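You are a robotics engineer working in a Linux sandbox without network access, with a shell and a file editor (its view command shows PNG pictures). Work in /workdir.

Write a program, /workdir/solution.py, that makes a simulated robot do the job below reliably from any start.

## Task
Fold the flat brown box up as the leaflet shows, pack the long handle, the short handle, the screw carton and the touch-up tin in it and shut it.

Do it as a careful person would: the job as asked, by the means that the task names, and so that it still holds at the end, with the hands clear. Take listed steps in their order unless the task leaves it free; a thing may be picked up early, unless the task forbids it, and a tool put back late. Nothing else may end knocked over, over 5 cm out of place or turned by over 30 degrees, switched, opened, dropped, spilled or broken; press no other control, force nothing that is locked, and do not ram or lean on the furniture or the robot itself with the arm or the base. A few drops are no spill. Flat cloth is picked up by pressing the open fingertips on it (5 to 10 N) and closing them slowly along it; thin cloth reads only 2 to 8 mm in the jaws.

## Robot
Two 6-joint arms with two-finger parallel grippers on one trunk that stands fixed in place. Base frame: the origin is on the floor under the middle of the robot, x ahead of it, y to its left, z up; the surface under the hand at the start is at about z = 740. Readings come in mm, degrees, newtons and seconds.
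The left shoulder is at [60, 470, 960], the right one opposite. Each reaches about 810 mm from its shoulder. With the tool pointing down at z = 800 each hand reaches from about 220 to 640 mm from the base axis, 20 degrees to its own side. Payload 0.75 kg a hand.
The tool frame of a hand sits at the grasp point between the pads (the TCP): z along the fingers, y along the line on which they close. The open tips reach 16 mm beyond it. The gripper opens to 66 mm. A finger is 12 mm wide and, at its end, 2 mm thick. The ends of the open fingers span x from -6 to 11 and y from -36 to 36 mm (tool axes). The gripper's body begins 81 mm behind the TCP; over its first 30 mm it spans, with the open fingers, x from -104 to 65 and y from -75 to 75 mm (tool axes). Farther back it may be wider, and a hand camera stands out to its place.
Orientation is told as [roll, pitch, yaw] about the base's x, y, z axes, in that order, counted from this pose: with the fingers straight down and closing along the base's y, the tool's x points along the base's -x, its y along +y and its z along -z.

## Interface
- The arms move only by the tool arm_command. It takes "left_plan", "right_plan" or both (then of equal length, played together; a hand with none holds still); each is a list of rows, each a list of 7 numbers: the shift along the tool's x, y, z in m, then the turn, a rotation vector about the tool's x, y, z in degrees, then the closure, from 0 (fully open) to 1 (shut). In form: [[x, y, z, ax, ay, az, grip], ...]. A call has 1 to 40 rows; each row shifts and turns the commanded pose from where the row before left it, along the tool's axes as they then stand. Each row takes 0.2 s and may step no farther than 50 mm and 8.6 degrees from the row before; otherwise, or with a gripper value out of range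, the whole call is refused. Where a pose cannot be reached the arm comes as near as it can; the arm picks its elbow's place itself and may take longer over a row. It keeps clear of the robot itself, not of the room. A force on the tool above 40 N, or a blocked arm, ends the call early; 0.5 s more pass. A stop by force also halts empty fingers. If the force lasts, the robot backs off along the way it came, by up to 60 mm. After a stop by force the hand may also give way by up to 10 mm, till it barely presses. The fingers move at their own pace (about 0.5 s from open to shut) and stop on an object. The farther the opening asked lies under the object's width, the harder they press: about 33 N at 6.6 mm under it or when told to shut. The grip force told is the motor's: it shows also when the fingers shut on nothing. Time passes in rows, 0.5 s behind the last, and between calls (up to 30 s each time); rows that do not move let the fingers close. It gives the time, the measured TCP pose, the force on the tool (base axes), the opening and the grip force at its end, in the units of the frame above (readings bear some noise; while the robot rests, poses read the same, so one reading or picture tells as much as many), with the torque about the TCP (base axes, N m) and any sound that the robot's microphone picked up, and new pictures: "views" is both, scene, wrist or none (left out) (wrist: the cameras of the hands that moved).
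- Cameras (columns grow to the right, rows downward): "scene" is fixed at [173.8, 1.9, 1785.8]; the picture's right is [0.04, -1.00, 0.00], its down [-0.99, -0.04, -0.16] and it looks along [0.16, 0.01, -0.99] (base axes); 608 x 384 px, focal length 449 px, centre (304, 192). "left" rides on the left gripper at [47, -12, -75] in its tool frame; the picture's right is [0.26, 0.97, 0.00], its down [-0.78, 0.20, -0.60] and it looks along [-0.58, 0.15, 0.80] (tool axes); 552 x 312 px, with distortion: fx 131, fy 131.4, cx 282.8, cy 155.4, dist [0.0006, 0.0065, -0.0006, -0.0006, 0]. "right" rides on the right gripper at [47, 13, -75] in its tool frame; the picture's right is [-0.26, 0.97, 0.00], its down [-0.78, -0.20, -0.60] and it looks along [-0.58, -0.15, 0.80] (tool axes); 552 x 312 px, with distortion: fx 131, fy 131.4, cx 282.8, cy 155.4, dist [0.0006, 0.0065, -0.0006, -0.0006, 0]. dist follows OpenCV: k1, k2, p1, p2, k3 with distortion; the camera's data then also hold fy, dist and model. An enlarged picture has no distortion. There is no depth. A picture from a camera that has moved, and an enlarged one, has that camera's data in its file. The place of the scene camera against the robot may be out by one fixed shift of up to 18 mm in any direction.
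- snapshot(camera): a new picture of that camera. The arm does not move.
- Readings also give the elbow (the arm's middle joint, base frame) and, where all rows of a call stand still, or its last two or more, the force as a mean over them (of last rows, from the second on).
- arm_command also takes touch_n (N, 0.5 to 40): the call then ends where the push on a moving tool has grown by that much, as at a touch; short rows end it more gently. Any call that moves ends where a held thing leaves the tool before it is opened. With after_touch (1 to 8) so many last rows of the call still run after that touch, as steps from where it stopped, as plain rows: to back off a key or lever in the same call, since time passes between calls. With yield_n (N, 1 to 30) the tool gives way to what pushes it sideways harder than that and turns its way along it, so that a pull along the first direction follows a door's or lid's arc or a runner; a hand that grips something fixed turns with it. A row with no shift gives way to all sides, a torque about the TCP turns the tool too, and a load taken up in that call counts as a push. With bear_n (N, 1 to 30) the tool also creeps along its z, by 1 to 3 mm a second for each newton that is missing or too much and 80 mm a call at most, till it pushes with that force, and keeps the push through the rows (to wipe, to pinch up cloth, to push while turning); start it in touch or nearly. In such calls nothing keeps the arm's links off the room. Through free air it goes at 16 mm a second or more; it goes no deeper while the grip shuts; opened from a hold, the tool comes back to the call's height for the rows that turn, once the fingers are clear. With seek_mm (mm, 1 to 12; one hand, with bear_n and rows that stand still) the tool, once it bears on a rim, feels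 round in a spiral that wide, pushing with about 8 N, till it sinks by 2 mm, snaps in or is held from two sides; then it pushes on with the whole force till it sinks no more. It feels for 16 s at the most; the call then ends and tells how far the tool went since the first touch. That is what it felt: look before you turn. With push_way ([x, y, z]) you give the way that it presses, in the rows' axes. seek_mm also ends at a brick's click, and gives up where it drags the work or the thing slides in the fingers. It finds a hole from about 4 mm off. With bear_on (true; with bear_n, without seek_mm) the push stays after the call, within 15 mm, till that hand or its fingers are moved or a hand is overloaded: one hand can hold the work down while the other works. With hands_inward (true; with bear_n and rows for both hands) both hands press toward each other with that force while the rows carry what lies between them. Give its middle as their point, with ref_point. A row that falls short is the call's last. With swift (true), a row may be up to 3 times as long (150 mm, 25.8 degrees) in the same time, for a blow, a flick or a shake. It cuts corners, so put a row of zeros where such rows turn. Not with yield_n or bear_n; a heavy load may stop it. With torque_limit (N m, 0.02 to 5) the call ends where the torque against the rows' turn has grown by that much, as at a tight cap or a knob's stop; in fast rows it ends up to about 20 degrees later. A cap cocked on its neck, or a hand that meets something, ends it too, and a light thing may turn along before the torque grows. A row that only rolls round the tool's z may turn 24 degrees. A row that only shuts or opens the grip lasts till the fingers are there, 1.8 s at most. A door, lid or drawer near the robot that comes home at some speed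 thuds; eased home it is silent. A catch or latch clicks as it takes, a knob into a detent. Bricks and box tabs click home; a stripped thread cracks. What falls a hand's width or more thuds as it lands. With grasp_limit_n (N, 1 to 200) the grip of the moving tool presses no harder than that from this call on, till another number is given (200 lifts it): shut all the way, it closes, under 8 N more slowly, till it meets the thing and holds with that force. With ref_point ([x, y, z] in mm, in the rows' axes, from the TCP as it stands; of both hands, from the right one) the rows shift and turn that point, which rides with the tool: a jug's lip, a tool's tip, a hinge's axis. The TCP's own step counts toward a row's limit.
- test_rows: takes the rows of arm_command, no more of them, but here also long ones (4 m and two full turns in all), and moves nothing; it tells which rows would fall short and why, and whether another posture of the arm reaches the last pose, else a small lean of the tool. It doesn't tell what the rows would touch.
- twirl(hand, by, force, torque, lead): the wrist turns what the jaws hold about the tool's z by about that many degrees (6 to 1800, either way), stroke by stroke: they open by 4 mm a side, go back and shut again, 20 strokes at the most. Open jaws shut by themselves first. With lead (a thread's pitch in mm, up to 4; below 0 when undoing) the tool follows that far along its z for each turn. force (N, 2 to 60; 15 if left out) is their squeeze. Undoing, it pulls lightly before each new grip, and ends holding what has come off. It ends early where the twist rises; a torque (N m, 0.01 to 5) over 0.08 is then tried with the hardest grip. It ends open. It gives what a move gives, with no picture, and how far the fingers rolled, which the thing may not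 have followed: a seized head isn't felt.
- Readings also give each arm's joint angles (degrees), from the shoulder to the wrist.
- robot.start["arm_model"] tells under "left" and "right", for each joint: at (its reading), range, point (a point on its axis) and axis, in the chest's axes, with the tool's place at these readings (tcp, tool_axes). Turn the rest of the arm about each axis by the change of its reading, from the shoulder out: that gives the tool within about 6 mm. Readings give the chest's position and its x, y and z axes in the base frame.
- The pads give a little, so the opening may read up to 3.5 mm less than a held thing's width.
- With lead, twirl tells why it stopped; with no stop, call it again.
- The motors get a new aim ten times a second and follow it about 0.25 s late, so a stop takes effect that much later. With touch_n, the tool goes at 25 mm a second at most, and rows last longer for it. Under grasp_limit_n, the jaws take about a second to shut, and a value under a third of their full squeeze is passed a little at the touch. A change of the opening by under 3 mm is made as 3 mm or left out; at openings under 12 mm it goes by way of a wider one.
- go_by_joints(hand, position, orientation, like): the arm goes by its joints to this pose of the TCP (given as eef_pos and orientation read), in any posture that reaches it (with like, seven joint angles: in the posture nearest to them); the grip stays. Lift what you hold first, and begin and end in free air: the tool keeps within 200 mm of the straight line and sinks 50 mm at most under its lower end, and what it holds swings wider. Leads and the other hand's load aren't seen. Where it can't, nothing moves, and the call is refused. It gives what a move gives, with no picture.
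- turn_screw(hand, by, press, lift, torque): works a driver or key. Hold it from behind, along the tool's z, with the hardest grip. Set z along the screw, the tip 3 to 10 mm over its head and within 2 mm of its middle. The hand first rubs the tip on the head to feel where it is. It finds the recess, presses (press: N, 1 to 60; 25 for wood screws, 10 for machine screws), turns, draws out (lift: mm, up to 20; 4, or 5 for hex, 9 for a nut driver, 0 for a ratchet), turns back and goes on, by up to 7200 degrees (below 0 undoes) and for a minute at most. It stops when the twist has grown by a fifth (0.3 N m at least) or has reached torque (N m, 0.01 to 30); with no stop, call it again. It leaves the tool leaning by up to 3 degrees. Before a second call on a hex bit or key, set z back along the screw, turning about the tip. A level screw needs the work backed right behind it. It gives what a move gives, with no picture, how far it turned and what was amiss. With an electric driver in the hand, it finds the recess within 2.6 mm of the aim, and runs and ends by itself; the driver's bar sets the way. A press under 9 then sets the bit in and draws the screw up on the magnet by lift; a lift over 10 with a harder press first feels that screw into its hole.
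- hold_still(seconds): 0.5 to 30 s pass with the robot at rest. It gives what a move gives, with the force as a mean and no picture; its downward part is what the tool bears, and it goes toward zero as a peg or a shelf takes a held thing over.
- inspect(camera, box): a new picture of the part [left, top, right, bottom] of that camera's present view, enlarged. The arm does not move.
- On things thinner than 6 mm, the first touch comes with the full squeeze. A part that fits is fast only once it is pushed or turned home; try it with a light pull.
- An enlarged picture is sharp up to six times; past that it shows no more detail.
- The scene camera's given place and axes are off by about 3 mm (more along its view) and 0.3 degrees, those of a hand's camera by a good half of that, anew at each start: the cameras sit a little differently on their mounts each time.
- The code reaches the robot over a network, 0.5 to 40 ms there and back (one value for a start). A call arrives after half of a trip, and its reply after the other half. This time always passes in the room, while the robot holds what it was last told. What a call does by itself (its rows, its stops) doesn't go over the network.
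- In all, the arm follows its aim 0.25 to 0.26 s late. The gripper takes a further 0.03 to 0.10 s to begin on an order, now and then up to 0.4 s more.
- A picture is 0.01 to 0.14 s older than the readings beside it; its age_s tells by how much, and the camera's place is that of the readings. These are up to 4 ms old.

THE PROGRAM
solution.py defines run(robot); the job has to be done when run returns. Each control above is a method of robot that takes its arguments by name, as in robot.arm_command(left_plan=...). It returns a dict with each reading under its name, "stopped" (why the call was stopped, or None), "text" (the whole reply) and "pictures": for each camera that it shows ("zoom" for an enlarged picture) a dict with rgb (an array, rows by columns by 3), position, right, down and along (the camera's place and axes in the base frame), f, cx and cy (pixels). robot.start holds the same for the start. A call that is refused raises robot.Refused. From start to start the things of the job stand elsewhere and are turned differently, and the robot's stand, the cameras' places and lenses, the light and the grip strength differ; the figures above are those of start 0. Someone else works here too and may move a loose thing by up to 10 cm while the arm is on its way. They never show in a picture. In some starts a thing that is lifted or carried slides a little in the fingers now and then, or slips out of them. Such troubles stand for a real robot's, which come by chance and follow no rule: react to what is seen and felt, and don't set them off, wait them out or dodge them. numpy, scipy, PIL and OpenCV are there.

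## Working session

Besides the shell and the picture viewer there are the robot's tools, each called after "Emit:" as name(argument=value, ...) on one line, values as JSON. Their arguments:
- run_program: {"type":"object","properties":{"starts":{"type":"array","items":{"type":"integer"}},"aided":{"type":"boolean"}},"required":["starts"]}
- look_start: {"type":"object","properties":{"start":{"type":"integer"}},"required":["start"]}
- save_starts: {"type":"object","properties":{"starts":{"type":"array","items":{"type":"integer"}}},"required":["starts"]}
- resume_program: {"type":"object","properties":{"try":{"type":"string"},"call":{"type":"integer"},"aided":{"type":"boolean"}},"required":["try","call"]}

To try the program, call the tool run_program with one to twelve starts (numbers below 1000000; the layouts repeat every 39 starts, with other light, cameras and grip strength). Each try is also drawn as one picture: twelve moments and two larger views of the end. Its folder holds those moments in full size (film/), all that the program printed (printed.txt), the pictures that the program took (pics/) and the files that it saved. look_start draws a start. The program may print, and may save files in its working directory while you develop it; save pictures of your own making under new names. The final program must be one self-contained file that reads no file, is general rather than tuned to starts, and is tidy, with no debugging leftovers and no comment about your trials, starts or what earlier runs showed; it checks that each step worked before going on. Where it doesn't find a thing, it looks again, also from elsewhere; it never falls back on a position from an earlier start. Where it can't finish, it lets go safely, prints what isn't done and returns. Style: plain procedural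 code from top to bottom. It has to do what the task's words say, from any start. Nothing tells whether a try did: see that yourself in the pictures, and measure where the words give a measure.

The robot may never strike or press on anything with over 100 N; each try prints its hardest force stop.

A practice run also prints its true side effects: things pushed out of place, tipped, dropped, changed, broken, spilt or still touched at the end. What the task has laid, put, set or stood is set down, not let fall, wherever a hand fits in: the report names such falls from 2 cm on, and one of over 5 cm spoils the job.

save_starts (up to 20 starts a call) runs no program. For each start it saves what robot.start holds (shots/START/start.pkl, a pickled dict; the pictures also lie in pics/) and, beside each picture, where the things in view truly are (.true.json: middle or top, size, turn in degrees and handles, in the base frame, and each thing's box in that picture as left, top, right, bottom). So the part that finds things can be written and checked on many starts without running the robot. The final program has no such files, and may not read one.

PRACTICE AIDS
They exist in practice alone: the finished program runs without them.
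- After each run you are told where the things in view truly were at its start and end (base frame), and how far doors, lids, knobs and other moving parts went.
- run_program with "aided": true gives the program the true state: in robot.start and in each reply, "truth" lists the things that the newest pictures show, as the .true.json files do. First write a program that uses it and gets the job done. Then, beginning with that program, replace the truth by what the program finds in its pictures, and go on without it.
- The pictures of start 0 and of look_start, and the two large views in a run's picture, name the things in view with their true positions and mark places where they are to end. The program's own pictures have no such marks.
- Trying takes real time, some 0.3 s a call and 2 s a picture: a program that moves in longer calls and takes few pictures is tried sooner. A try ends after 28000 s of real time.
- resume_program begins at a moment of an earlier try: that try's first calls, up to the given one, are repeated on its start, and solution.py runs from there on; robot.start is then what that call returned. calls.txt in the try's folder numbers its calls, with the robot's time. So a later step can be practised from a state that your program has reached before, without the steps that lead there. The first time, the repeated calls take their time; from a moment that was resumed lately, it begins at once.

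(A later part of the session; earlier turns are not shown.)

Emit:
run_program(starts=[210,212,221,222,223,224,225,226], aided=true)

```text
start 210: the program ran to its end; ended at 1015 s after 420 calls; force stops 0; side effects: none; picture: runs/097_start210/film.png
truly, at the start (base frame, mm): flat brown box middle [307.0, 169.0, 741.0], turned 1.0 degrees; long handle middle [398.0, -191.0, 748.0], turned -33.0 degrees; flat brown box inside top [307.0, 171.0, 743.0], turned 1.0 degrees; short handle middle [254.0, -271.0, 748.0], turned -153.0 degrees; screw carton middle [509.0, -343.0, 750.0], turned 12.0 degrees; touch-up tin middle [358.0, -287.0, 751.0], turned 38.0 degrees; flat brown box wall top middle [310.0, 26.0, 741.0], turned to -0.0 degrees (shut 90.0, open 0.0); flat brown box front wall middle [309.0, 53.0, 741.0], turned to -0.0 degrees (shut 90.0, open 0.0); flat brown box inner wall middle [310.0, -1.0, 741.0], turned to 0.0 degrees (shut 90.0, open 0.0); flat brown box left front ear middle [184.0, 49.0, 741.0], turned to -0.0 degrees (shut 90.0, open 0.0); flat brown box right front ear middle [435.0, 54.0, 741.0], turned to -0.0 degrees (shut 90.0, open 0.0); flat brown box left side middle [182.0, 167.0, 741.0], turned to 0.0 degrees (shut 90.0, open 0.0); flat brown box right side middle [433.0, 171.0, 741.0], turned to 0.0 degrees (shut 90.0, open 0.0); flat brown box back wall middle [305.0, 285.0, 741.0], turned to -0.0 degrees (shut 90.0, open 0.0); flat brown box left back ear middle [180.0, 282.0, 741.0], turned to 0.0 degrees (shut 90.0, open 0.0); packed carton middle [715.0, -352.0, 890.0], turned -95.0 degrees
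truly, at the end (base frame, mm): flat brown box middle [393.0, -65.0, 741.0], turned -4.0 degrees; flat brown box inside top [394.0, -63.0, 743.0], turned -4.0 degrees; flat brown box wall top middle [387.0, -153.0, 790.0], turned to 80.4 degrees (shut 90.0, open 0.0); flat brown box lid flap middle [388.0, -145.0, 770.0], turned to 87.8 degrees (shut 90.0, open 0.0); flat brown box front wall middle [387.0, -156.0, 766.0], turned to 89.5 degrees (shut 90.0, open 0.0); flat brown box inner wall middle [388.0, -149.0, 767.0], turned to 98.7 degrees (shut 90.0, open 0.0); flat brown box lid middle [394.0, -58.0, 790.0], turned to 91.9 degrees (shut 90.0, open 0.0); flat brown box right lid wing middle [488.0, -68.0, 771.0], turned to 98.0 degrees (shut 90.0, open 0.0); flat brown box right side middle [495.0, -72.0, 766.0], turned to 89.6 degrees (shut 90.0, open 0.0); flat brown box left lid wing middle [298.0, -55.0, 771.0], turned to 93.0 degrees (shut 90.0, open 0.0); flat brown box left side middle [293.0, -58.0, 766.0], turned to 91.5 degrees (shut 90.0, open 0.0); flat brown box back wall middle [400.0, 27.0, 766.0], turned to 88.0 degrees (shut 90.0, open 0.0); flat brown box left back ear middle [325.0, 25.0, 765.0], turned to 96.5 degrees (shut 90.0, open 0.0); flat brown box right back ear middle [474.0, 16.0, 766.0], turned to 94.7 degrees (shut 90.0, open 0.0); packed carton middle [715.0, -352.0, 890.0], turned -95.0 degrees; leaflet middle [685.0, 126.0, 873.0], turned -94.0 degrees
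truly, parts that move: flat brown box wall top turns from 90 (shut) to 0 (open) degrees: -0 at the start, -0 to 85.8 on the way, 80.4 at the end; flat brown box front wall turns from 90 (shut) to 0 (open) degrees: -0 at the start, -0 to 90.6 on the way, 89.5 at the end; flat brown box inner wall turns from 90 (shut) to 0 (open) degrees: 0 at the start, 0 to 111.8 on the way, 98.7 at the end; flat brown box left front ear turns from 90 (shut) to 0 (open) degrees: -0 at the start, -28.6 to 152 on the way, 89.6 at the end; flat brown box right front ear turns from 90 (shut) to 0 (open) degrees: -0 at the start, -21.4 to 151.9 on the way, 89.6 at the end; flat brown box left side turns from 90 (shut) to 0 (open) degrees: 0 at the start, 0 to 148.9 on the way, 91.5 at the end; flat brown box right side turns from 90 (shut) to 0 (open) degrees: 0 at the start, 0 to 145.9 on the way, 89.6 at the end; flat brown box back wall turns from 90 (shut) to 0 (open) degrees: -0 at the start, -1 to 90.8 on the way, 88 at the end

start 212: the program ran to its end; ended at 1086 s after 459 calls; force stops 0; side effects: none; picture: runs/097_start212/film.png
truly, at the start (base frame, mm): flat brown box middle [486.0, 228.0, 741.0], turned 14.0 degrees; long handle middle [484.0, -58.0, 748.0], turned 147.0 degrees; flat brown box inside top [485.0, 230.0, 743.0], turned 14.0 degrees; short handle middle [324.0, -216.0, 748.0], turned -40.0 degrees; screw carton middle [550.0, -249.0, 750.0], turned -170.0 degrees; touch-up tin middle [423.0, -240.0, 751.0], turned -53.0 degrees; flat brown box left front ear middle [391.0, 84.0, 741.0], turned to -0.0 degrees (shut 90.0, open 0.0); flat brown box left side middle [363.0, 198.0, 741.0], turned to 0.0 degrees (shut 90.0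, open 0.0); flat brown box front wall middle [513.0, 115.0, 741.0], turned to -0.0 degrees (shut 90.0, open 0.0); flat brown box wall top middle [519.0, 89.0, 741.0], turned to -0.0 degrees (shut 90.0, open 0.0); flat brown box inner wall middle [525.0, 63.0, 741.0], turned to 0.0 degrees (shut 90.0, open 0.0); flat brown box left back ear middle [337.0, 311.0, 741.0], turned to 0.0 degrees (shut 90.0, open 0.0); flat brown box back wall middle [459.0, 340.0, 741.0], turned to -0.0 degrees (shut 90.0, open 0.0); flat brown box right front ear middle [635.0, 143.0, 741.0], turned to -0.0 degrees (shut 90.0, open 0.0); flat brown box right side middle [608.0, 257.0, 741.0], turned to 0.0 degrees (shut 90.0, open 0.0); flat brown box right back ear middle [581.0, 369.0, 741.0], turned to 0.0 degrees (shut 90.0, open 0.0)
truly, at the end (base frame, mm): flat brown box middle [396.0, -55.0, 741.0], turned -3.0 degrees; flat brown box inside top [396.0, -53.0, 743.0], turned -3.0 degrees; screw carton middle [367.0, -99.0, 753.0], turned -3.0 degrees; flat brown box wall top middle [392.0, -143.0, 790.0], turned to 86.3 degrees (shut 90.0, open 0.0); flat brown box front wall middle [392.0, -146.0, 766.0], turned to 89.4 degrees (shut 90.0, open 0.0); flat brown box lid flap middle [392.0, -135.0, 770.0], turned to 87.7 degrees (shut 90.0, open 0.0); flat brown box inner wall middle [392.0, -139.0, 766.0], turned to 92.8 degrees (shut 90.0, open 0.0); flat brown box lid middle [396.0, -48.0, 790.0], turned to 92.0 degrees (shut 90.0, open 0.0); flat brown box right lid wing middle [490.0, -55.0, 771.0], turned to 97.8 degrees (shut 90.0, open 0.0); flat brown box left lid wing middle [300.0, -47.0, 771.0], turned to 93.0 degrees (shut 90.0, open 0.0); flat brown box right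 side middle [497.0, -59.0, 766.0], turned to 89.6 degrees (shut 90.0, open 0.0); flat brown box left side middle [295.0, -50.0, 766.0], turned to 91.5 degrees (shut 90.0, open 0.0); flat brown box back wall middle [400.0, 38.0, 766.0], turned to 87.9 degrees (shut 90.0, open 0.0); flat brown box left back ear middle [326.0, 34.0, 765.0], turned to 95.9 degrees (shut 90.0, open 0.0); flat brown box right back ear middle [474.0, 28.0, 766.0], turned to 94.3 degrees (shut 90.0, open 0.0); leaflet middle [772.0, 137.0, 873.0], turned -95.0 degrees
truly, parts that move: flat brown box left front ear turns from 90 (shut) to 0 (open) degrees: -0 at the start, -27.4 to 159.6 on the way, 89.6 at the end; flat brown box left side turns from 90 (shut) to 0 (open) degrees: 0 at the start, 0 to 148.2 on the way, 91.5 at the end; flat brown box front wall turns from 90 (shut) to 0 (open) degrees: -0 at the start, -0 to 90.6 on the way, 89.4 at the end; flat brown box wall top turns from 90 (shut) to 0 (open) degrees: -0 at the start, -0 to 98.4 on the way, 86.3 at the end; flat brown box inner wall turns from 90 (shut) to 0 (open) degrees: 0 at the start, 0 to 109.6 on the way, 92.8 at the end; flat brown box left back ear turns from 90 (shut) to 0 (open) degrees: 0 at the start, -27.7 to 172 on the way, 95.9 at the end; flat brown box back wall turns from 90 (shut) to 0 (open) degrees: -0 at the start, -3.6 to 90.7 on the way, 87.9 at the end; flat brown box right front ear turns from 90 (shut) to 0 (open) degrees: -0 at the start, -29.4 to 146 on the way, 89.6 at the end

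start 221: the program ran to its end; ended at 14 s after 10 calls; force stops 0; side effects: none; picture: runs/097_start221/film.png
truly, at the start (base frame, mm): flat brown box middle [256.0, 125.0, 741.0], turned -2.0 degrees; long handle middle [453.0, -326.0, 748.0], turned -159.0 degrees; flat brown box inside top [256.0, 126.0, 743.0], turned -2.0 degrees; short handle middle [360.0, -191.0, 748.0], turned -96.0 degrees; screw carton middle [224.0, -145.0, 750.0], turned -151.0 degrees; touch-up tin middle [263.0, -356.0, 751.0], turned 106.0 degrees; flat brown box front wall middle [252.0, 9.0, 741.0], turned to -0.0 degrees (shut 90.0, open 0.0); flat brown box wall top middle [251.0, -18.0, 741.0], turned to -0.0 degrees (shut 90.0, open 0.0); flat brown box inner wall middle [250.0, -45.0, 741.0], turned to 0.0 degrees (shut 90.0, open 0.0); flat brown box right front ear middle [378.0, 3.0, 741.0], turned to -0.0 degrees (shut 90.0, open 0.0); flat brown box right side middle [382.0, 121.0, 741.0], turned to 0.0 degrees (shut 90.0, open 0.0); flat brown box back wall middle [260.0, 240.0, 741.0], turned to -0.0 degrees (shut 90.0, open 0.0); flat brown box right back ear middle [385.0, 236.0, 741.0], turned to 0.0 degrees (shut 90.0, open 0.0); flat brown box lid middle [264.0, 351.0, 741.0], turned to 0.0 degrees (shut 90.0, open 0.0); leaflet middle [654.0, 191.0, 873.0], turned -91.0 degrees; packed carton middle [715.0, -352.0, 890.0], turned -95.0 degrees
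truly, at the end (base frame, mm): flat brown box middle [256.0, 125.0, 741.0], turned -2.0 degrees; long handle middle [453.0, -326.0, 748.0], turned -159.0 degrees; flat brown box inside top [256.0, 126.0, 743.0], turned -2.0 degrees; short handle middle [360.0, -191.0, 748.0], turned -96.0 degrees; screw carton middle [224.0, -145.0, 750.0], turned -151.0 degrees; touch-up tin middle [263.0, -356.0, 751.0], turned 106.0 degrees; flat brown box right side middle [382.0, 121.0, 741.0], turned to 0.0 degrees (shut 90.0, open 0.0); flat brown box right back ear middle [385.0, 236.0, 741.0], turned to 0.0 degrees (shut 90.0, open 0.0); flat brown box right front ear middle [378.0, 3.0, 741.0], turned to -0.0 degrees (shut 90.0, open 0.0); flat brown box back wall middle [260.0, 240.0, 741.0], turned to -0.0 degrees (shut 90.0, open 0.0); leaflet middle [654.0, 191.0, 873.0], turned -91.0 degrees; flat brown box front wall middle [252.0, 9.0, 741.0], turned to -0.0 degrees (shut 90.0, open 0.0); flat brown box right lid wing middle [379.0, 350.0, 741.0], turned to 0.0 degrees (shut 90.0, open 0.0); flat brown box wall top middle [251.0, -18.0, 741.0], turned to -0.0 degrees (shut 90.0, open 0.0); flat brown box lid middle [264.0, 351.0, 741.0], turned to 0.0 degrees (shut 90.0, open 0.0); flat brown box inner wall middle [250.0, -45.0, 741.0], turned to 0.0 degrees (shut 90.0, open 0.0)
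truly, parts that move: flat brown box front wall turns from 90 (shut) to 0 (open) degrees: -0 at the start, -0 to -0 on the way, -0 at the end; flat brown box wall top turns from 90 (shut) to 0 (open) degrees: -0 at the start, -0 to -0 on the way, -0 at the end; flat brown box inner wall turns from 90 (shut) to 0 (open) degrees: 0 at the start, 0 to 0 on the way, 0 at the end; flat brown box right front ear turns from 90 (shut) to 0 (open) degrees: -0 at the start, -0 to -0 on the way, -0 at the end; flat brown box right side turns from 90 (shut) to 0 (open) degrees: 0 at the start, 0 to 0 on the way, 0 at the end; flat brown box back wall turns from 90 (shut) to 0 (open) degrees: -0 at the start, -0 to -0 on the way, -0 at the end; flat brown box right back ear turns from 90 (shut) to 0 (open) degrees: 0 at the start, 0 to 0 on the way, 0 at the end; flat brown box lid turns from 90 (shut) to 0 (open) degrees: 0 at the start, 0 to 0 on the way, 0 at the end

start 222: the program ran to its end; ended at 1089 s after 461 calls; force stops 0; side effects: none; picture: runs/097_start222/film.png
truly, at the start (base frame, mm): flat brown box middle [371.0, 148.0, 741.0], turned 7.0 degrees; long handle middle [557.0, -127.0, 748.0], turned 176.0 degrees; flat brown box inside top [371.0, 150.0, 743.0], turned 7.0 degrees; short handle middle [368.0, -127.0, 748.0], turned 27.0 degrees; screw carton middle [304.0, -224.0, 750.0], turned 141.0 degrees; touch-up tin middle [507.0, -63.0, 751.0], turned -155.0 degrees; flat brown box left side middle [247.0, 133.0, 741.0], turned to 0.0 degrees (shut 90.0, open 0.0); flat brown box front wall middle [385.0, 33.0, 741.0], turned to -0.0 degrees (shut 90.0, open 0.0); flat brown box wall top middle [388.0, 6.0, 741.0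], turned to -0.0 degrees (shut 90.0, open 0.0); flat brown box left front ear middle [260.0, 16.0, 741.0], turned to -0.0 degrees (shut 90.0, open 0.0); flat brown box inner wall middle [391.0, -21.0, 741.0], turned to 0.0 degrees (shut 90.0, open 0.0); flat brown box back wall middle [358.0, 263.0, 741.0], turned to -0.0 degrees (shut 90.0, open 0.0); flat brown box left back ear middle [233.0, 247.0, 741.0], turned to 0.0 degrees (shut 90.0, open 0.0); flat brown box right side middle [496.0, 163.0, 741.0], turned to 0.0 degrees (shut 90.0, open 0.0); flat brown box right front ear middle [510.0, 46.0, 741.0], turned to -0.0 degrees (shut 90.0, open 0.0); flat brown box right back ear middle [482.0, 277.0, 741.0], turned to 0.0 degrees (shut 90.0, open 0.0)
truly, at the end (base frame, mm): flat brown box middle [401.0, -51.0, 741.0], turned -1.0 degrees; long handle middle [398.0, 5.0, 751.0], turned 178.0 degrees; flat brown box inside top [402.0, -49.0, 743.0], turned -1.0 degrees; flat brown box wall top middle [399.0, -139.0, 790.0], turned to 86.3 degrees (shut 90.0, open 0.0); flat brown box front wall middle [399.0, -142.0, 766.0], turned to 89.4 degrees (shut 90.0, open 0.0); flat brown box lid flap middle [399.0, -131.0, 768.0], turned to 87.4 degrees (shut 90.0, open 0.0); flat brown box inner wall middle [399.0, -135.0, 766.0], turned to 92.8 degrees (shut 90.0, open 0.0); flat brown box lid middle [402.0, -44.0, 789.0], turned to 92.4 degrees (shut 90.0, open 0.0); flat brown box right lid wing middle [496.0, -50.0, 770.0], turned to 98.1 degrees (shut 90.0, open 0.0); flat brown box left lid wing middle [306.0, -45.0, 770.0], turned to 93.3 degrees (shut 90.0, open 0.0); flat brown box right side middle [503.0, -53.0, 766.0], turned to 89.6 degrees (shut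 90.0, open 0.0); flat brown box left side middle [301.0, -48.0, 766.0], turned to 91.5 degrees (shut 90.0, open 0.0); flat brown box back wall middle [404.0, 42.0, 766.0], turned to 88.0 degrees (shut 90.0, open 0.0); flat brown box left back ear middle [330.0, 37.0, 765.0], turned to 96.0 degrees (shut 90.0, open 0.0); flat brown box right back ear middle [478.0, 33.0, 766.0], turned to 94.7 degrees (shut 90.0, open 0.0); leaflet middle [719.0, 267.0, 873.0], turned -81.0 degrees
truly, parts that move: flat brown box left side turns from 90 (shut) to 0 (open) degrees: 0 at the start, 0 to 148.7 on the way, 91.5 at the end; flat brown box front wall turns from 90 (shut) to 0 (open) degrees: -0 at the start, -0 to 90.6 on the way, 89.4 at the end; flat brown box wall top turns from 90 (shut) to 0 (open) degrees: -0 at the start, -0 to 97.7 on the way, 86.3 at the end; flat brown box left front ear turns from 90 (shut) to 0 (open) degrees: -0 at the start, -28 to 156.6 on the way, 89.6 at the end; flat brown box inner wall turns from 90 (shut) to 0 (open) degrees: 0 at the start, 0 to 110.2 on the way, 92.8 at the end; flat brown box back wall turns from 90 (shut) to 0 (open) degrees: -0 at the start, -4.8 to 90.7 on the way, 88 at the end; flat brown box left back ear turns from 90 (shut) to 0 (open) degrees: 0 at the start, -28.2 to 172 on the way, 96 at the end; flat brown box right side turns from 90 (shut) to 0 (open) degrees: 0 at the start, 0 to 146 on the way, 89.6 at the end

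start 223: the program ran to its end; ended at 1119 s after 469 calls; force stops 0; side effects: none; picture: runs/097_start223/film.png
truly, at the start (base frame, mm): flat brown box middle [407.0, 261.0, 741.0], turned 27.0 degrees; long handle middle [375.0, -19.0, 748.0], turned -51.0 degrees; flat brown box inside top [406.0, 262.0, 743.0], turned 27.0 degrees; short handle middle [509.0, -121.0, 748.0], turned 19.0 degrees; screw carton middle [258.0, -82.0, 750.0], turned -16.0 degrees; touch-up tin middle [359.0, -249.0, 751.0], turned 127.0 degrees; flat brown box left front ear middle [349.0, 99.0, 741.0], turned to -0.0 degrees (shut 90.0, open 0.0); flat brown box left side middle [295.0, 203.0, 741.0], turned to 0.0 degrees (shut 90.0, open 0.0); flat brown box inner wall middle [485.0, 109.0, 741.0], turned to 0.0 degrees (shut 90.0, open 0.0); flat brown box front wall middle [460.0, 158.0, 741.0], turned to -0.0 degrees (shut 90.0, open 0.0); flat brown box left back ear middle [243.0, 306.0, 741.0], turned to 0.0 degrees (shut 90.0, open 0.0); flat brown box wall top middle [472.0, 133.0, 741.0], turned to -0.0 degrees (shut 90.0, open 0.0); flat brown box back wall middle [354.0, 364.0, 741.0], turned to -0.0 degrees (shut 90.0, open 0.0); flat brown box right side middle [519.0, 318.0, 741.0], turned to 0.0 degrees (shut 90.0, open 0.0); flat brown box right front ear middle [572.0, 213.0, 741.0], turned to -0.0 degrees (shut 90.0, open 0.0); flat brown box left lid wing middle [199.0, 412.0, 741.0], turned to 0.0 degrees (shut 90.0, open 0.0)
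truly, at the end (base frame, mm): flat brown box middle [412.0, -49.0, 741.0], turned -3.0 degrees; flat brown box inside top [412.0, -48.0, 743.0], turned -3.0 degrees; flat brown box wall top middle [408.0, -138.0, 790.0], turned to 82.9 degrees (shut 90.0, open 0.0); flat brown box front wall middle [407.0, -141.0, 766.0], turned to 89.5 degrees (shut 90.0, open 0.0); flat brown box lid flap middle [408.0, -130.0, 770.0], turned to 87.5 degrees (shut 90.0, open 0.0); flat brown box inner wall middle [408.0, -134.0, 767.0], turned to 96.1 degrees (shut 90.0, open 0.0); flat brown box right front ear middle [479.0, -141.0, 765.0], turned to 89.6 degrees (shut 90.0, open 0.0); flat brown box lid middle [412.0, -43.0, 789.0], turned to 92.2 degrees (shut 90.0, open 0.0); flat brown box right lid wing middle [506.0, -50.0, 771.0], turned to 98.0 degrees (shut 90.0, open 0.0); flat brown box right side middle [513.0, -54.0, 766.0], turned to 91.5 degrees (shut 90.0, open 0.0); flat brown box left lid wing middle [317.0, -41.0, 771.0], turned to 94.5 degrees (shut 90.0, open 0.0); flat brown box left side middle [311.0, -45.0, 766.0], turned to 91.5 degrees (shut 90.0, open 0.0); flat brown box back wall middle [416.0, 43.0, 766.0], turned to 87.9 degrees (shut 90.0, open 0.0); flat brown box left back ear middle [342.0, 40.0, 765.0], turned to 94.9 degrees (shut 90.0, open 0.0); flat brown box right back ear middle [490.0, 33.0, 765.0], turned to 95.1 degrees (shut 90.0, open 0.0); leaflet middle [712.0, 163.0, 873.0], turned -99.0 degrees
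truly, parts that move: flat brown box left front ear turns from 90 (shut) to 0 (open) degrees: -0 at the start, -27.7 to 157.4 on the way, 89.6 at the end; flat brown box left side turns from 90 (shut) to 0 (open) degrees: 0 at the start, 0 to 148.5 on the way, 91.5 at the end; flat brown box inner wall turns from 90 (shut) to 0 (open) degrees: 0 at the start, 0 to 110.6 on the way, 96.1 at the end; flat brown box front wall turns from 90 (shut) to 0 (open) degrees: -0 at the start, -0 to 90.6 on the way, 89.5 at the end; flat brown box left back ear turns from 90 (shut) to 0 (open) degrees: 0 at the start, -27.9 to 172 on the way, 94.9 at the end; flat brown box wall top turns from 90 (shut) to 0 (open) degrees: -0 at the start, -0 to 85.4 on the way, 82.9 at the end; flat brown box back wall turns from 90 (shut) to 0 (open) degrees: -0 at the start, -3.5 to 90.7 on the way, 87.9 at the end; flat brown box right side turns from 90 (shut) to 0 (open) degrees: 0 at the start, -0.1 to 145.7 on the way, 91.5 at the end

start 224: the program ran to its end; ended at 1667 s after 668 calls; force stops 0; side effects: long handle on the floor; long handle was dropped, not set down; picture: runs/097_start224/film.png
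truly, at the start (base frame, mm): flat brown box middle [333.0, 310.0, 741.0], turned -17.0 degrees; long handle middle [246.0, -39.0, 748.0], turned -84.0 degrees; flat brown box inside top [334.0, 312.0, 743.0], turned -17.0 degrees; short handle middle [522.0, -10.0, 748.0], turned 49.0 degrees; screw carton middle [363.0, -202.0, 750.0], turned -46.0 degrees; touch-up tin middle [405.0, 20.0, 751.0], turned -82.0 degrees; flat brown box back wall middle [367.0, 421.0, 741.0], turned to -0.0 degrees (shut 90.0, open 0.0); flat brown box right back ear middle [487.0, 384.0, 741.0], turned to 0.0 degrees (shut 90.0, open 0.0); flat brown box right side middle [454.0, 274.0, 741.0], turned to 0.0 degrees (shut 90.0, open 0.0); flat brown box lid middle [399.0, 527.0, 741.0], turned to 0.0 degrees (shut 90.0, open 0.0); flat brown box left back ear middle [247.0, 457.0, 741.0], turned to 0.0 degrees (shut 90.0, open 0.0); flat brown box right lid wing middle [511.0, 496.0, 741.0], turned to 0.0 degrees (shut 90.0, open 0.0); flat brown box left side middle [213.0, 347.0, 741.0], turned to 0.0 degrees (shut 90.0, open 0.0); flat brown box front wall middle [300.0, 199.0, 741.0], turned to -0.0 degrees (shut 90.0, open 0.0); flat brown box right front ear middle [419.0, 161.0, 741.0], turned to -0.0 degrees (shut 90.0, open 0.0); flat brown box left lid wing middle [289.0, 563.0, 741.0], turned to 0.0 degrees (shut 90.0, open 0.0)
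truly, at the end (base frame, mm): flat brown box middle [393.0, -66.0, 741.0], turned -1.0 degrees; flat brown box inside top [393.0, -65.0, 743.0], turned -1.0 degrees; flat brown box wall top middle [391.0, -155.0, 790.0], turned to 88.1 degrees (shut 90.0, open 0.0); flat brown box front wall middle [391.0, -158.0, 766.0], turned to 89.4 degrees (shut 90.0, open 0.0); flat brown box inner wall middle [391.0, -151.0, 766.0], turned to 91.0 degrees (shut 90.0, open 0.0); flat brown box lid flap middle [391.0, -147.0, 764.0], turned to 87.5 degrees (shut 90.0, open 0.0); flat brown box right front ear middle [463.0, -156.0, 766.0], turned to 89.6 degrees (shut 90.0, open 0.0); flat brown box lid middle [393.0, -61.0, 787.0], turned to 92.6 degrees (shut 90.0, open 0.0); flat brown box left lid wing middle [297.0, -62.0, 768.0], turned to 93.1 degrees (shut 90.0, open 0.0); flat brown box right lid wing middle [487.0, -65.0, 768.0], turned to 98.0 degrees (shut 90.0, open 0.0); flat brown box left side middle [292.0, -64.0, 766.0], turned to 91.5 degrees (shut 90.0, open 0.0); flat brown box right side middle [494.0, -69.0, 766.0], turned to 89.4 degrees (shut 90.0, open 0.0); leaflet middle [669.0, 285.0, 873.0], turned -89.0 degrees; flat brown box back wall middle [394.0, 25.0, 766.0], turned to 89.3 degrees (shut 90.0, open 0.0); flat brown box left back ear middle [320.0, 22.0, 765.0], turned to 92.2 degrees (shut 90.0, open 0.0); flat brown box right back ear middle [469.0, 20.0, 766.0], turned to 89.5 degrees (shut 90.0, open 0.0)
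truly, parts that move: flat brown box back wall turns from 90 (shut) to 0 (open) degrees: -0 at the start, -5.6 to 90.7 on the way, 89.3 at the end; flat brown box right back ear turns from 90 (shut) to 0 (open) degrees: 0 at the start, -20.2 to 172 on the way, 89.5 at the end; flat brown box right side turns from 90 (shut) to 0 (open) degrees: 0 at the start, 0 to 145.5 on the way, 89.4 at the end; flat brown box lid turns from 90 (shut) to 0 (open) degrees: 0 at the start, -2.2 to 92.6 on the way, 92.6 at the end; flat brown box left back ear turns from 90 (shut) to 0 (open) degrees: 0 at the start, -28.5 to 172 on the way, 92.2 at the end; flat brown box right lid wing turns from 90 (shut) to 0 (open) degrees: 0 at the start, 0 to 172 on the way, 98 at the end; flat brown box left side turns from 90 (shut) to 0 (open) degrees: 0 at the start, 0 to 148.8 on the way, 91.5 at the end; flat brown box front wall turns from 90 (shut) to 0 (open) degrees: -0 at the start, -0 to 90.6 on the way, 89.4 at the end

start 225: the program ran to its end; ended at 1075 s after 503 calls; force stops 0; side effects: none; picture: runs/097_start225/film.png
truly, at the start (base frame, mm): flat brown box middle [293.0, 48.0, 741.0], turned 15.0 degrees; long handle middle [273.0, -244.0, 748.0], turned -29.0 degrees; flat brown box inside top [292.0, 49.0, 743.0], turned 15.0 degrees; short handle middle [238.0, -406.0, 748.0], turned -68.0 degrees; screw carton middle [538.0, -191.0, 750.0], turned -106.0 degrees; touch-up tin middle [426.0, -278.0, 751.0], turned 77.0 degrees; flat brown box front wall middle [323.0, -64.0, 741.0], turned to -0.0 degrees (shut 90.0, open 0.0); flat brown box wall top middle [330.0, -91.0, 741.0], turned to -0.0 degrees (shut 90.0, open 0.0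); flat brown box inner wall middle [337.0, -117.0, 741.0], turned to 0.0 degrees (shut 90.0, open 0.0); flat brown box left front ear middle [202.0, -98.0, 741.0], turned to -0.0 degrees (shut 90.0, open 0.0); flat brown box left side middle [171.0, 15.0, 741.0], turned to 0.0 degrees (shut 90.0, open 0.0); flat brown box right front ear middle [444.0, -33.0, 741.0], turned to -0.0 degrees (shut 90.0, open 0.0); flat brown box right side middle [414.0, 80.0, 741.0], turned to 0.0 degrees (shut 90.0, open 0.0); flat brown box back wall middle [263.0, 159.0, 741.0], turned to -0.0 degrees (shut 90.0, open 0.0); flat brown box right back ear middle [384.0, 191.0, 741.0], turned to 0.0 degrees (shut 90.0, open 0.0); flat brown box lid middle [234.0, 266.0, 741.0], turned to 0.0 degrees (shut 90.0, open 0.0)
truly, at the end (base frame, mm): flat brown box middle [398.0, -51.0, 741.0], turned -1.0 degrees; flat brown box inside top [398.0, -49.0, 743.0], turned -1.0 degrees; flat brown box wall top middle [396.0, -139.0, 790.0], turned to 87.5 degrees (shut 90.0, open 0.0); flat brown box front wall middle [396.0, -143.0, 766.0], turned to 89.4 degrees (shut 90.0, open 0.0); flat brown box lid flap middle [396.0, -131.0, 770.0], turned to 87.7 degrees (shut 90.0, open 0.0); flat brown box inner wall middle [396.0, -136.0, 766.0], turned to 91.6 degrees (shut 90.0, open 0.0); flat brown box lid middle [398.0, -44.0, 790.0], turned to 92.0 degrees (shut 90.0, open 0.0); flat brown box right lid wing middle [492.0, -50.0, 771.0], turned to 97.7 degrees (shut 90.0, open 0.0); flat brown box right side middle [499.0, -53.0, 766.0], turned to 89.6 degrees (shut 90.0, open 0.0); flat brown box left lid wing middle [302.0, -45.0, 771.0], turned to 93.5 degrees (shut 90.0, open 0.0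); flat brown box left side middle [297.0, -48.0, 766.0], turned to 91.5 degrees (shut 90.0, open 0.0); flat brown box back wall middle [400.0, 42.0, 766.0], turned to 87.8 degrees (shut 90.0, open 0.0); flat brown box left back ear middle [326.0, 37.0, 765.0], turned to 95.0 degrees (shut 90.0, open 0.0); flat brown box right back ear middle [475.0, 34.0, 766.0], turned to 93.5 degrees (shut 90.0, open 0.0); leaflet middle [648.0, 98.0, 873.0], turned -93.0 degrees; packed carton middle [715.0, -452.0, 890.0], turned -95.0 degrees
truly, parts that move: flat brown box front wall turns from 90 (shut) to 0 (open) degrees: -0 at the start, -0 to 90.6 on the way, 89.4 at the end; flat brown box wall top turns from 90 (shut) to 0 (open) degrees: -0 at the start, -0 to 98.7 on the way, 87.5 at the end; flat brown box inner wall turns from 90 (shut) to 0 (open) degrees: 0 at the start, 0 to 110 on the way, 91.6 at the end; flat brown box left front ear turns from 90 (shut) to 0 (open) degrees: -0 at the start, -24.8 to 157.1 on the way, 89.6 at the end; flat brown box left side turns from 90 (shut) to 0 (open) degrees: 0 at the start, 0 to 147.2 on the way, 91.5 at the end; flat brown box right front ear turns from 90 (shut) to 0 (open) degrees: -0 at the start, -27.9 to 149.7 on the way, 89.6 at the end; flat brown box right side turns from 90 (shut) to 0 (open) degrees: 0 at the start, 0 to 146.8 on the way, 89.6 at the end; flat brown box back wall turns from 90 (shut) to 0 (open) degrees: -0 at the start, -0 to 90.7 on the way, 87.8 at the end

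start 226: the program ran to its end; ended at 1170 s after 510 calls; force stops 0; side effects: none; picture: runs/097_start226/film.png
truly, at the start (base frame, mm): flat brown box middle [311.0, 235.0, 741.0], turned 0.0 degrees; long handle middle [474.0, -26.0, 748.0], turned -2.0 degrees; flat brown box inside top [311.0, 236.0, 743.0], turned 0.0 degrees; short handle middle [582.0, -174.0, 748.0], turned -110.0 degrees; screw carton middle [405.0, -183.0, 750.0], turned 180.0 degrees; touch-up tin middle [296.0, -71.0, 751.0], turned 44.0 degrees; flat brown box right side middle [436.0, 234.0, 741.0], turned to 0.0 degrees (shut 90.0, open 0.0); flat brown box front wall middle [310.0, 119.0, 741.0], turned to -0.0 degrees (shut 90.0, open 0.0); flat brown box right front ear middle [435.0, 116.0, 741.0], turned to -0.0 degrees (shut 90.0, open 0.0); flat brown box wall top middle [310.0, 91.0, 741.0], turned to -0.0 degrees (shut 90.0, open 0.0); flat brown box inner wall middle [309.0, 64.0, 741.0], turned to 0.0 degrees (shut 90.0, open 0.0); flat brown box back wall middle [311.0, 350.0, 741.0], turned to -0.0 degrees (shut 90.0, open 0.0); flat brown box right back ear middle [437.0, 349.0, 741.0], turned to 0.0 degrees (shut 90.0, open 0.0); flat brown box left side middle [185.0, 235.0, 741.0], turned to 0.0 degrees (shut 90.0, open 0.0); flat brown box left front ear middle [184.0, 118.0, 741.0], turned to -0.0 degrees (shut 90.0, open 0.0); leaflet middle [661.0, 240.0, 873.0], turned -90.0 degrees
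truly, at the end (base frame, mm): flat brown box middle [395.0, -59.0, 741.0], turned 0.0 degrees; flat brown box inside top [395.0, -58.0, 743.0], turned 0.0 degrees; short handle middle [367.0, -58.0, 751.0], turned 0.0 degrees; flat brown box wall top middle [394.0, -148.0, 790.0], turned to 86.8 degrees (shut 90.0, open 0.0); flat brown box front wall middle [394.0, -151.0, 766.0], turned to 89.4 degrees (shut 90.0, open 0.0); flat brown box lid flap middle [394.0, -140.0, 769.0], turned to 87.6 degrees (shut 90.0, open 0.0); flat brown box inner wall middle [394.0, -144.0, 766.0], turned to 92.3 degrees (shut 90.0, open 0.0); flat brown box lid middle [395.0, -53.0, 789.0], turned to 92.1 degrees (shut 90.0, open 0.0); flat brown box right lid wing middle [489.0, -56.0, 771.0], turned to 98.0 degrees (shut 90.0, open 0.0); flat brown box left lid wing middle [299.0, -55.0, 771.0], turned to 93.4 degrees (shut 90.0, open 0.0); flat brown box right side middle [496.0, -60.0, 766.0], turned to 89.6 degrees (shut 90.0, open 0.0); flat brown box left side middle [294.0, -59.0, 766.0], turned to 91.5 degrees (shut 90.0, open 0.0); leaflet middle [661.0, 240.0, 873.0], turned -90.0 degrees; flat brown box back wall middle [395.0, 33.0, 766.0], turned to 88.0 degrees (shut 90.0, open 0.0); flat brown box right back ear middle [470.0, 26.0, 766.0], turned to 94.5 degrees (shut 90.0, open 0.0); flat brown box left back ear middle [321.0, 26.0, 765.0], turned to 96.5 degrees (shut 90.0, open 0.0)
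truly, parts that move: flat brown box right side turns from 90 (shut) to 0 (open) degrees: 0 at the start, 0 to 146.4 on the way, 89.6 at the end; flat brown box front wall turns from 90 (shut) to 0 (open) degrees: -0 at the start, -0 to 90.6 on the way, 89.4 at the end; flat brown box right front ear turns from 90 (shut) to 0 (open) degrees: -0 at the start, -22.4 to 148.4 on the way, 89.6 at the end; flat brown box wall top turns from 90 (shut) to 0 (open) degrees: -0 at the start, -0 to 97 on the way, 86.8 at the end; flat brown box inner wall turns from 90 (shut) to 0 (open) degrees: 0 at the start, 0 to 109.8 on the way, 92.3 at the end; flat brown box back wall turns from 90 (shut) to 0 (open) degrees: -0 at the start, -5.3 to 90.8 on the way, 88 at the end; flat brown box right back ear turns from 90 (shut) to 0 (open) degrees: 0 at the start, -22.6 to 172 on the way, 94.5 at the end; flat brown box left side turns from 90 (shut) to 0 (open) degrees: 0 at the start, 0 to 148.7 on the way, 91.5 at the end
```

```bash
cd /workdir; cat runs/097_start221/out.txt | cut -c1-260; echo; grep '^#' runs/097_start224/out.txt | cut -c1-200 | awk '{ if ($3!="look_at_box" || NR<22) print }'
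```

```text
1 swing  l[301 450 255]e[11 456 -2]F[7 -2 2]g66 r[292 -338 278]e[0 0 0]F[-1 -0 -1]g66 
2 swing  l[300 450 255]e[0 -0 -5]F[6 -1 2]g66 r[300 -449 255]e[8 -111 -23]F[6 1 2]g66 
3 find_blank  L[331 378 245]e[1 1 -1]F[-7 4 -1]g66 R[328 -375 244]e[-2 2 -2]F[-6 -2 -2]g66 
5 find_blank  L[380 325 316]e[-0 0 -1]F[-8 2 -5]g66 r[329 -374 245]e[-1 3 -1]F[-5 -1 -1]g66 
8 find_blank  L[380 151 316]e[-0 1 -2]F[-6 6 -4]g66 r[330 -374 245]e[0 3 -1]F[-5 -0 -0]g66 
# 10 find_blank 6s [0.0 0.0 0.0] err[-256.2 -124.8 2.0]  sure 0.60
# 10 calibrate 6s None [0.0 0.0 0.0] err[-256.2 -124.8 2.0]  sure 0.60 [0.0 0.0 0.0 0.0 0.0 0.0] [0.0 0.0 0.0 0.0 0.0 0.0] scene[0 0 0]
#! Stopped: the flat box was not found. Not done: getting the flat box into place, folding the sides up, folding the ears in, rolling the front wall over, folding the wings up, folding the flap up, packing the parts, shutting the lid.

# 4 find_blank 1s [324.5 298.5 -16.9] err[-8.7 -11.8 -0.0]  sure 0.93
# 27 calibrate 7s True [341.3 312.0 -17.0] err[7.9 1.8 -0.2]  sure 0.93 [1.3 0.1 0.4 -4.1 -3.0 3.0] [-0.9 -0.2 0.1 3.2 -2.6 -4.8] scene[17 13 -3]
# 32 survey 5s long [254 -34]err[8 5 0]z748 short[529 -6]err[7 4 1]z748 screw[370 -198]err[7 4 -2]z750 touch[414 25]err[10 5 0]z751 edge188
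# 36 look_at_part 2s long [253 -36]err[7 4 0]z748
# 46 look_at_part 2s short[530 -6]err[8 4 0]z748
# 56 look_at_part 2s screw[371 -199]err[8 3 -2]z750
# 67 look_at_part 0s touch[413 24]err[8 4 0]z751
# 77 look_at_box 1s [341.3 312.0 -16.9] err[8.0 1.6 -0.1]  sure 0.96
# 86 look_at_box 1s [378.5 72.5 -10.3] err[7.7 3.4 -0.1]  sure 0.98
# 94 look_at_box 1s [390.5 33.0 -2.4] err[7.6 3.2 0.0]  sure 0.99
# 96 find_blank 1s [390.2 33.5 -2.6] err[7.4 3.7 -0.2]  sure 1.00
# 117 calibrate 6s True [389.7 32.5 -2.6] err[6.9 2.8 -0.2]  sure 1.00 [1.3 0.1 0.6 -4.3 -3.1 2.9] [-0.9 -0.1 -0.0 3.1 -2.5 -4.8] scene[18 11 -3]
# 121 look_at_box 1s [390.2 32.8 -2.4] err[7.3 2.9 -0.0]  sure 0.98
# 129 look_at_box 1s [390.7 33.0 -2.5] err[7.4 2.5 -0.1] nS16/16 sure 0.99
# 143 look_at_box 1s [393.9 38.3 -4.1] err[3.2 2.8 -0.3] nS84/86 nfe-11/-10 nbe-11/-10 sure 0.99
# 151 look_at_box 2s [388.8 28.5 -1.0] err[2.9 2.9 -0.5]  sure 0.96
# 159 look_at_box 1s [389.5 28.8 -1.7] err[6.0 3.2 -0.7] fS26/27 B4/0 sure 0.97
# 173 look_at_box 2s [397.5 31.5 -0.9] err[5.7 3.7 0.1] fS83/84 ffe-6/-7 fbe-6/-3 sure 1.00
# 183 look_at_box 2s [398.2 30.8 -0.8] err[8.3 2.9 -0.1] nS76/76 nfe85/88 sure 0.99
# 193 look_at_box 2s [399.0 30.8 -0.7] err[8.1 3.3 -0.2] fS71/74 ffe83/86 sure 1.00
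# 203 look_at_box 2s [399.0 30.8 -0.7] err[8.1 3.1 -0.2] nbe85/88 sure 0.99
#! 229 roll_front  L[100 36 33]e[-0 -1 -0]F[-2 3 5]g2/33 R[57 -78 44]e[-2 -2 -3]F[-4 -4 2]g38 nS=90 F=89 nfe=91 T=98 stopped in row 6 (right hand): the held thing left the tool; the commanded pose is 
# 357 survey 28s long [445 -220]err[-13 130 179]z72 short None screw[439 -293]err[9 4 1]z750 touch None edge186
# 361 look_at_part 2s long [445 -220]err[-13 130 -180]z72
# 368 glance_at_box 1s [-0.8 0.0 -0.2] err[7.4 1.1 -0.1] sure 0.96
# 371 glance_at_box 1s [-1.0 0.2 -0.3] err[7.1 1.3 -0.2] sure 0.98
# 380 look_at_part 2s screw[439 -294]err[9 3 0]z750
# 387 glance_at_box 1s [-0.5 -0.8 -0.2] err[7.6 1.6 -0.0] sure 0.96
# 390 glance_at_box 1s [-1.0 -0.8 -0.2] err[7.1 1.6 -0.1] sure 0.96
# 406 survey 22s short[428 2]err[10 4 2]z751 touch[378 -224]err[8 4 0]z751 edge187
# 410 look_at_part 2s short None
#! Moving the short handle: the short handle is not where it was
# 430 survey 21s short[428 2]err[10 4 2]z751 touch[378 -224]err[8 4 0]z751 edge186
# 434 look_at_part 2s short None
#! Moving the short handle: the short handle is not where it was
# 454 survey 22s short[428 2]err[10 4 2]z751 touch[378 -224]err[8 4 0]z751 edge186
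# 458 look_at_part 2s short None
#! Moving the short handle: the short handle is not where it was
# 478 survey 20s short[428 2]err[10 4 2]z751 touch[378 -224]err[8 4 0]z751 edge186
# 482 look_at_part 2s short None
#! Moving the short handle: the short handle is not where it was
# 502 survey 22s short[428 2]err[10 4 2]z751 touch[378 -224]err[8 4 0]z751 edge186
# 506 look_at_part 0s touch[379 -226]err[9 2 0]z751
# 513 glance_at_box 1s [0.0 -0.5 0.0] err[8.2 0.7 0.1] sure 0.98
# 516 glance_at_box 1s [0.0 -0.5 0.0] err[8.2 0.7 0.1] sure 0.98
# 532 survey 20s short[428 3]err[9 5 2]z751 edge186
# 536 look_at_part 2s short None
#! Moving the short handle: the short handle is not where it was
# 556 survey 21s short[428 2]err[9 4 2]z751 edge187
# 560 look_at_part 3s short None
#! Moving the short handle: the short handle is not where it was
# 580 survey 21s short[428 2]err[9 4 2]z751 edge184
# 584 look_at_part 3s short None
#! Moving the short handle: the short handle is not where it was
# 604 survey 21s short[428 2]err[9 4 2]z751 edge186
# 608 look_at_part 3s short None
#! Moving the short handle: the short handle is not where it was
# 628 survey 20s short[428 3]err[9 5 2]z751 edge184
# 639 survey 20s short[428 2]err[9 4 2]z751 edge186
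#! The box is folded, packed and shut.
```

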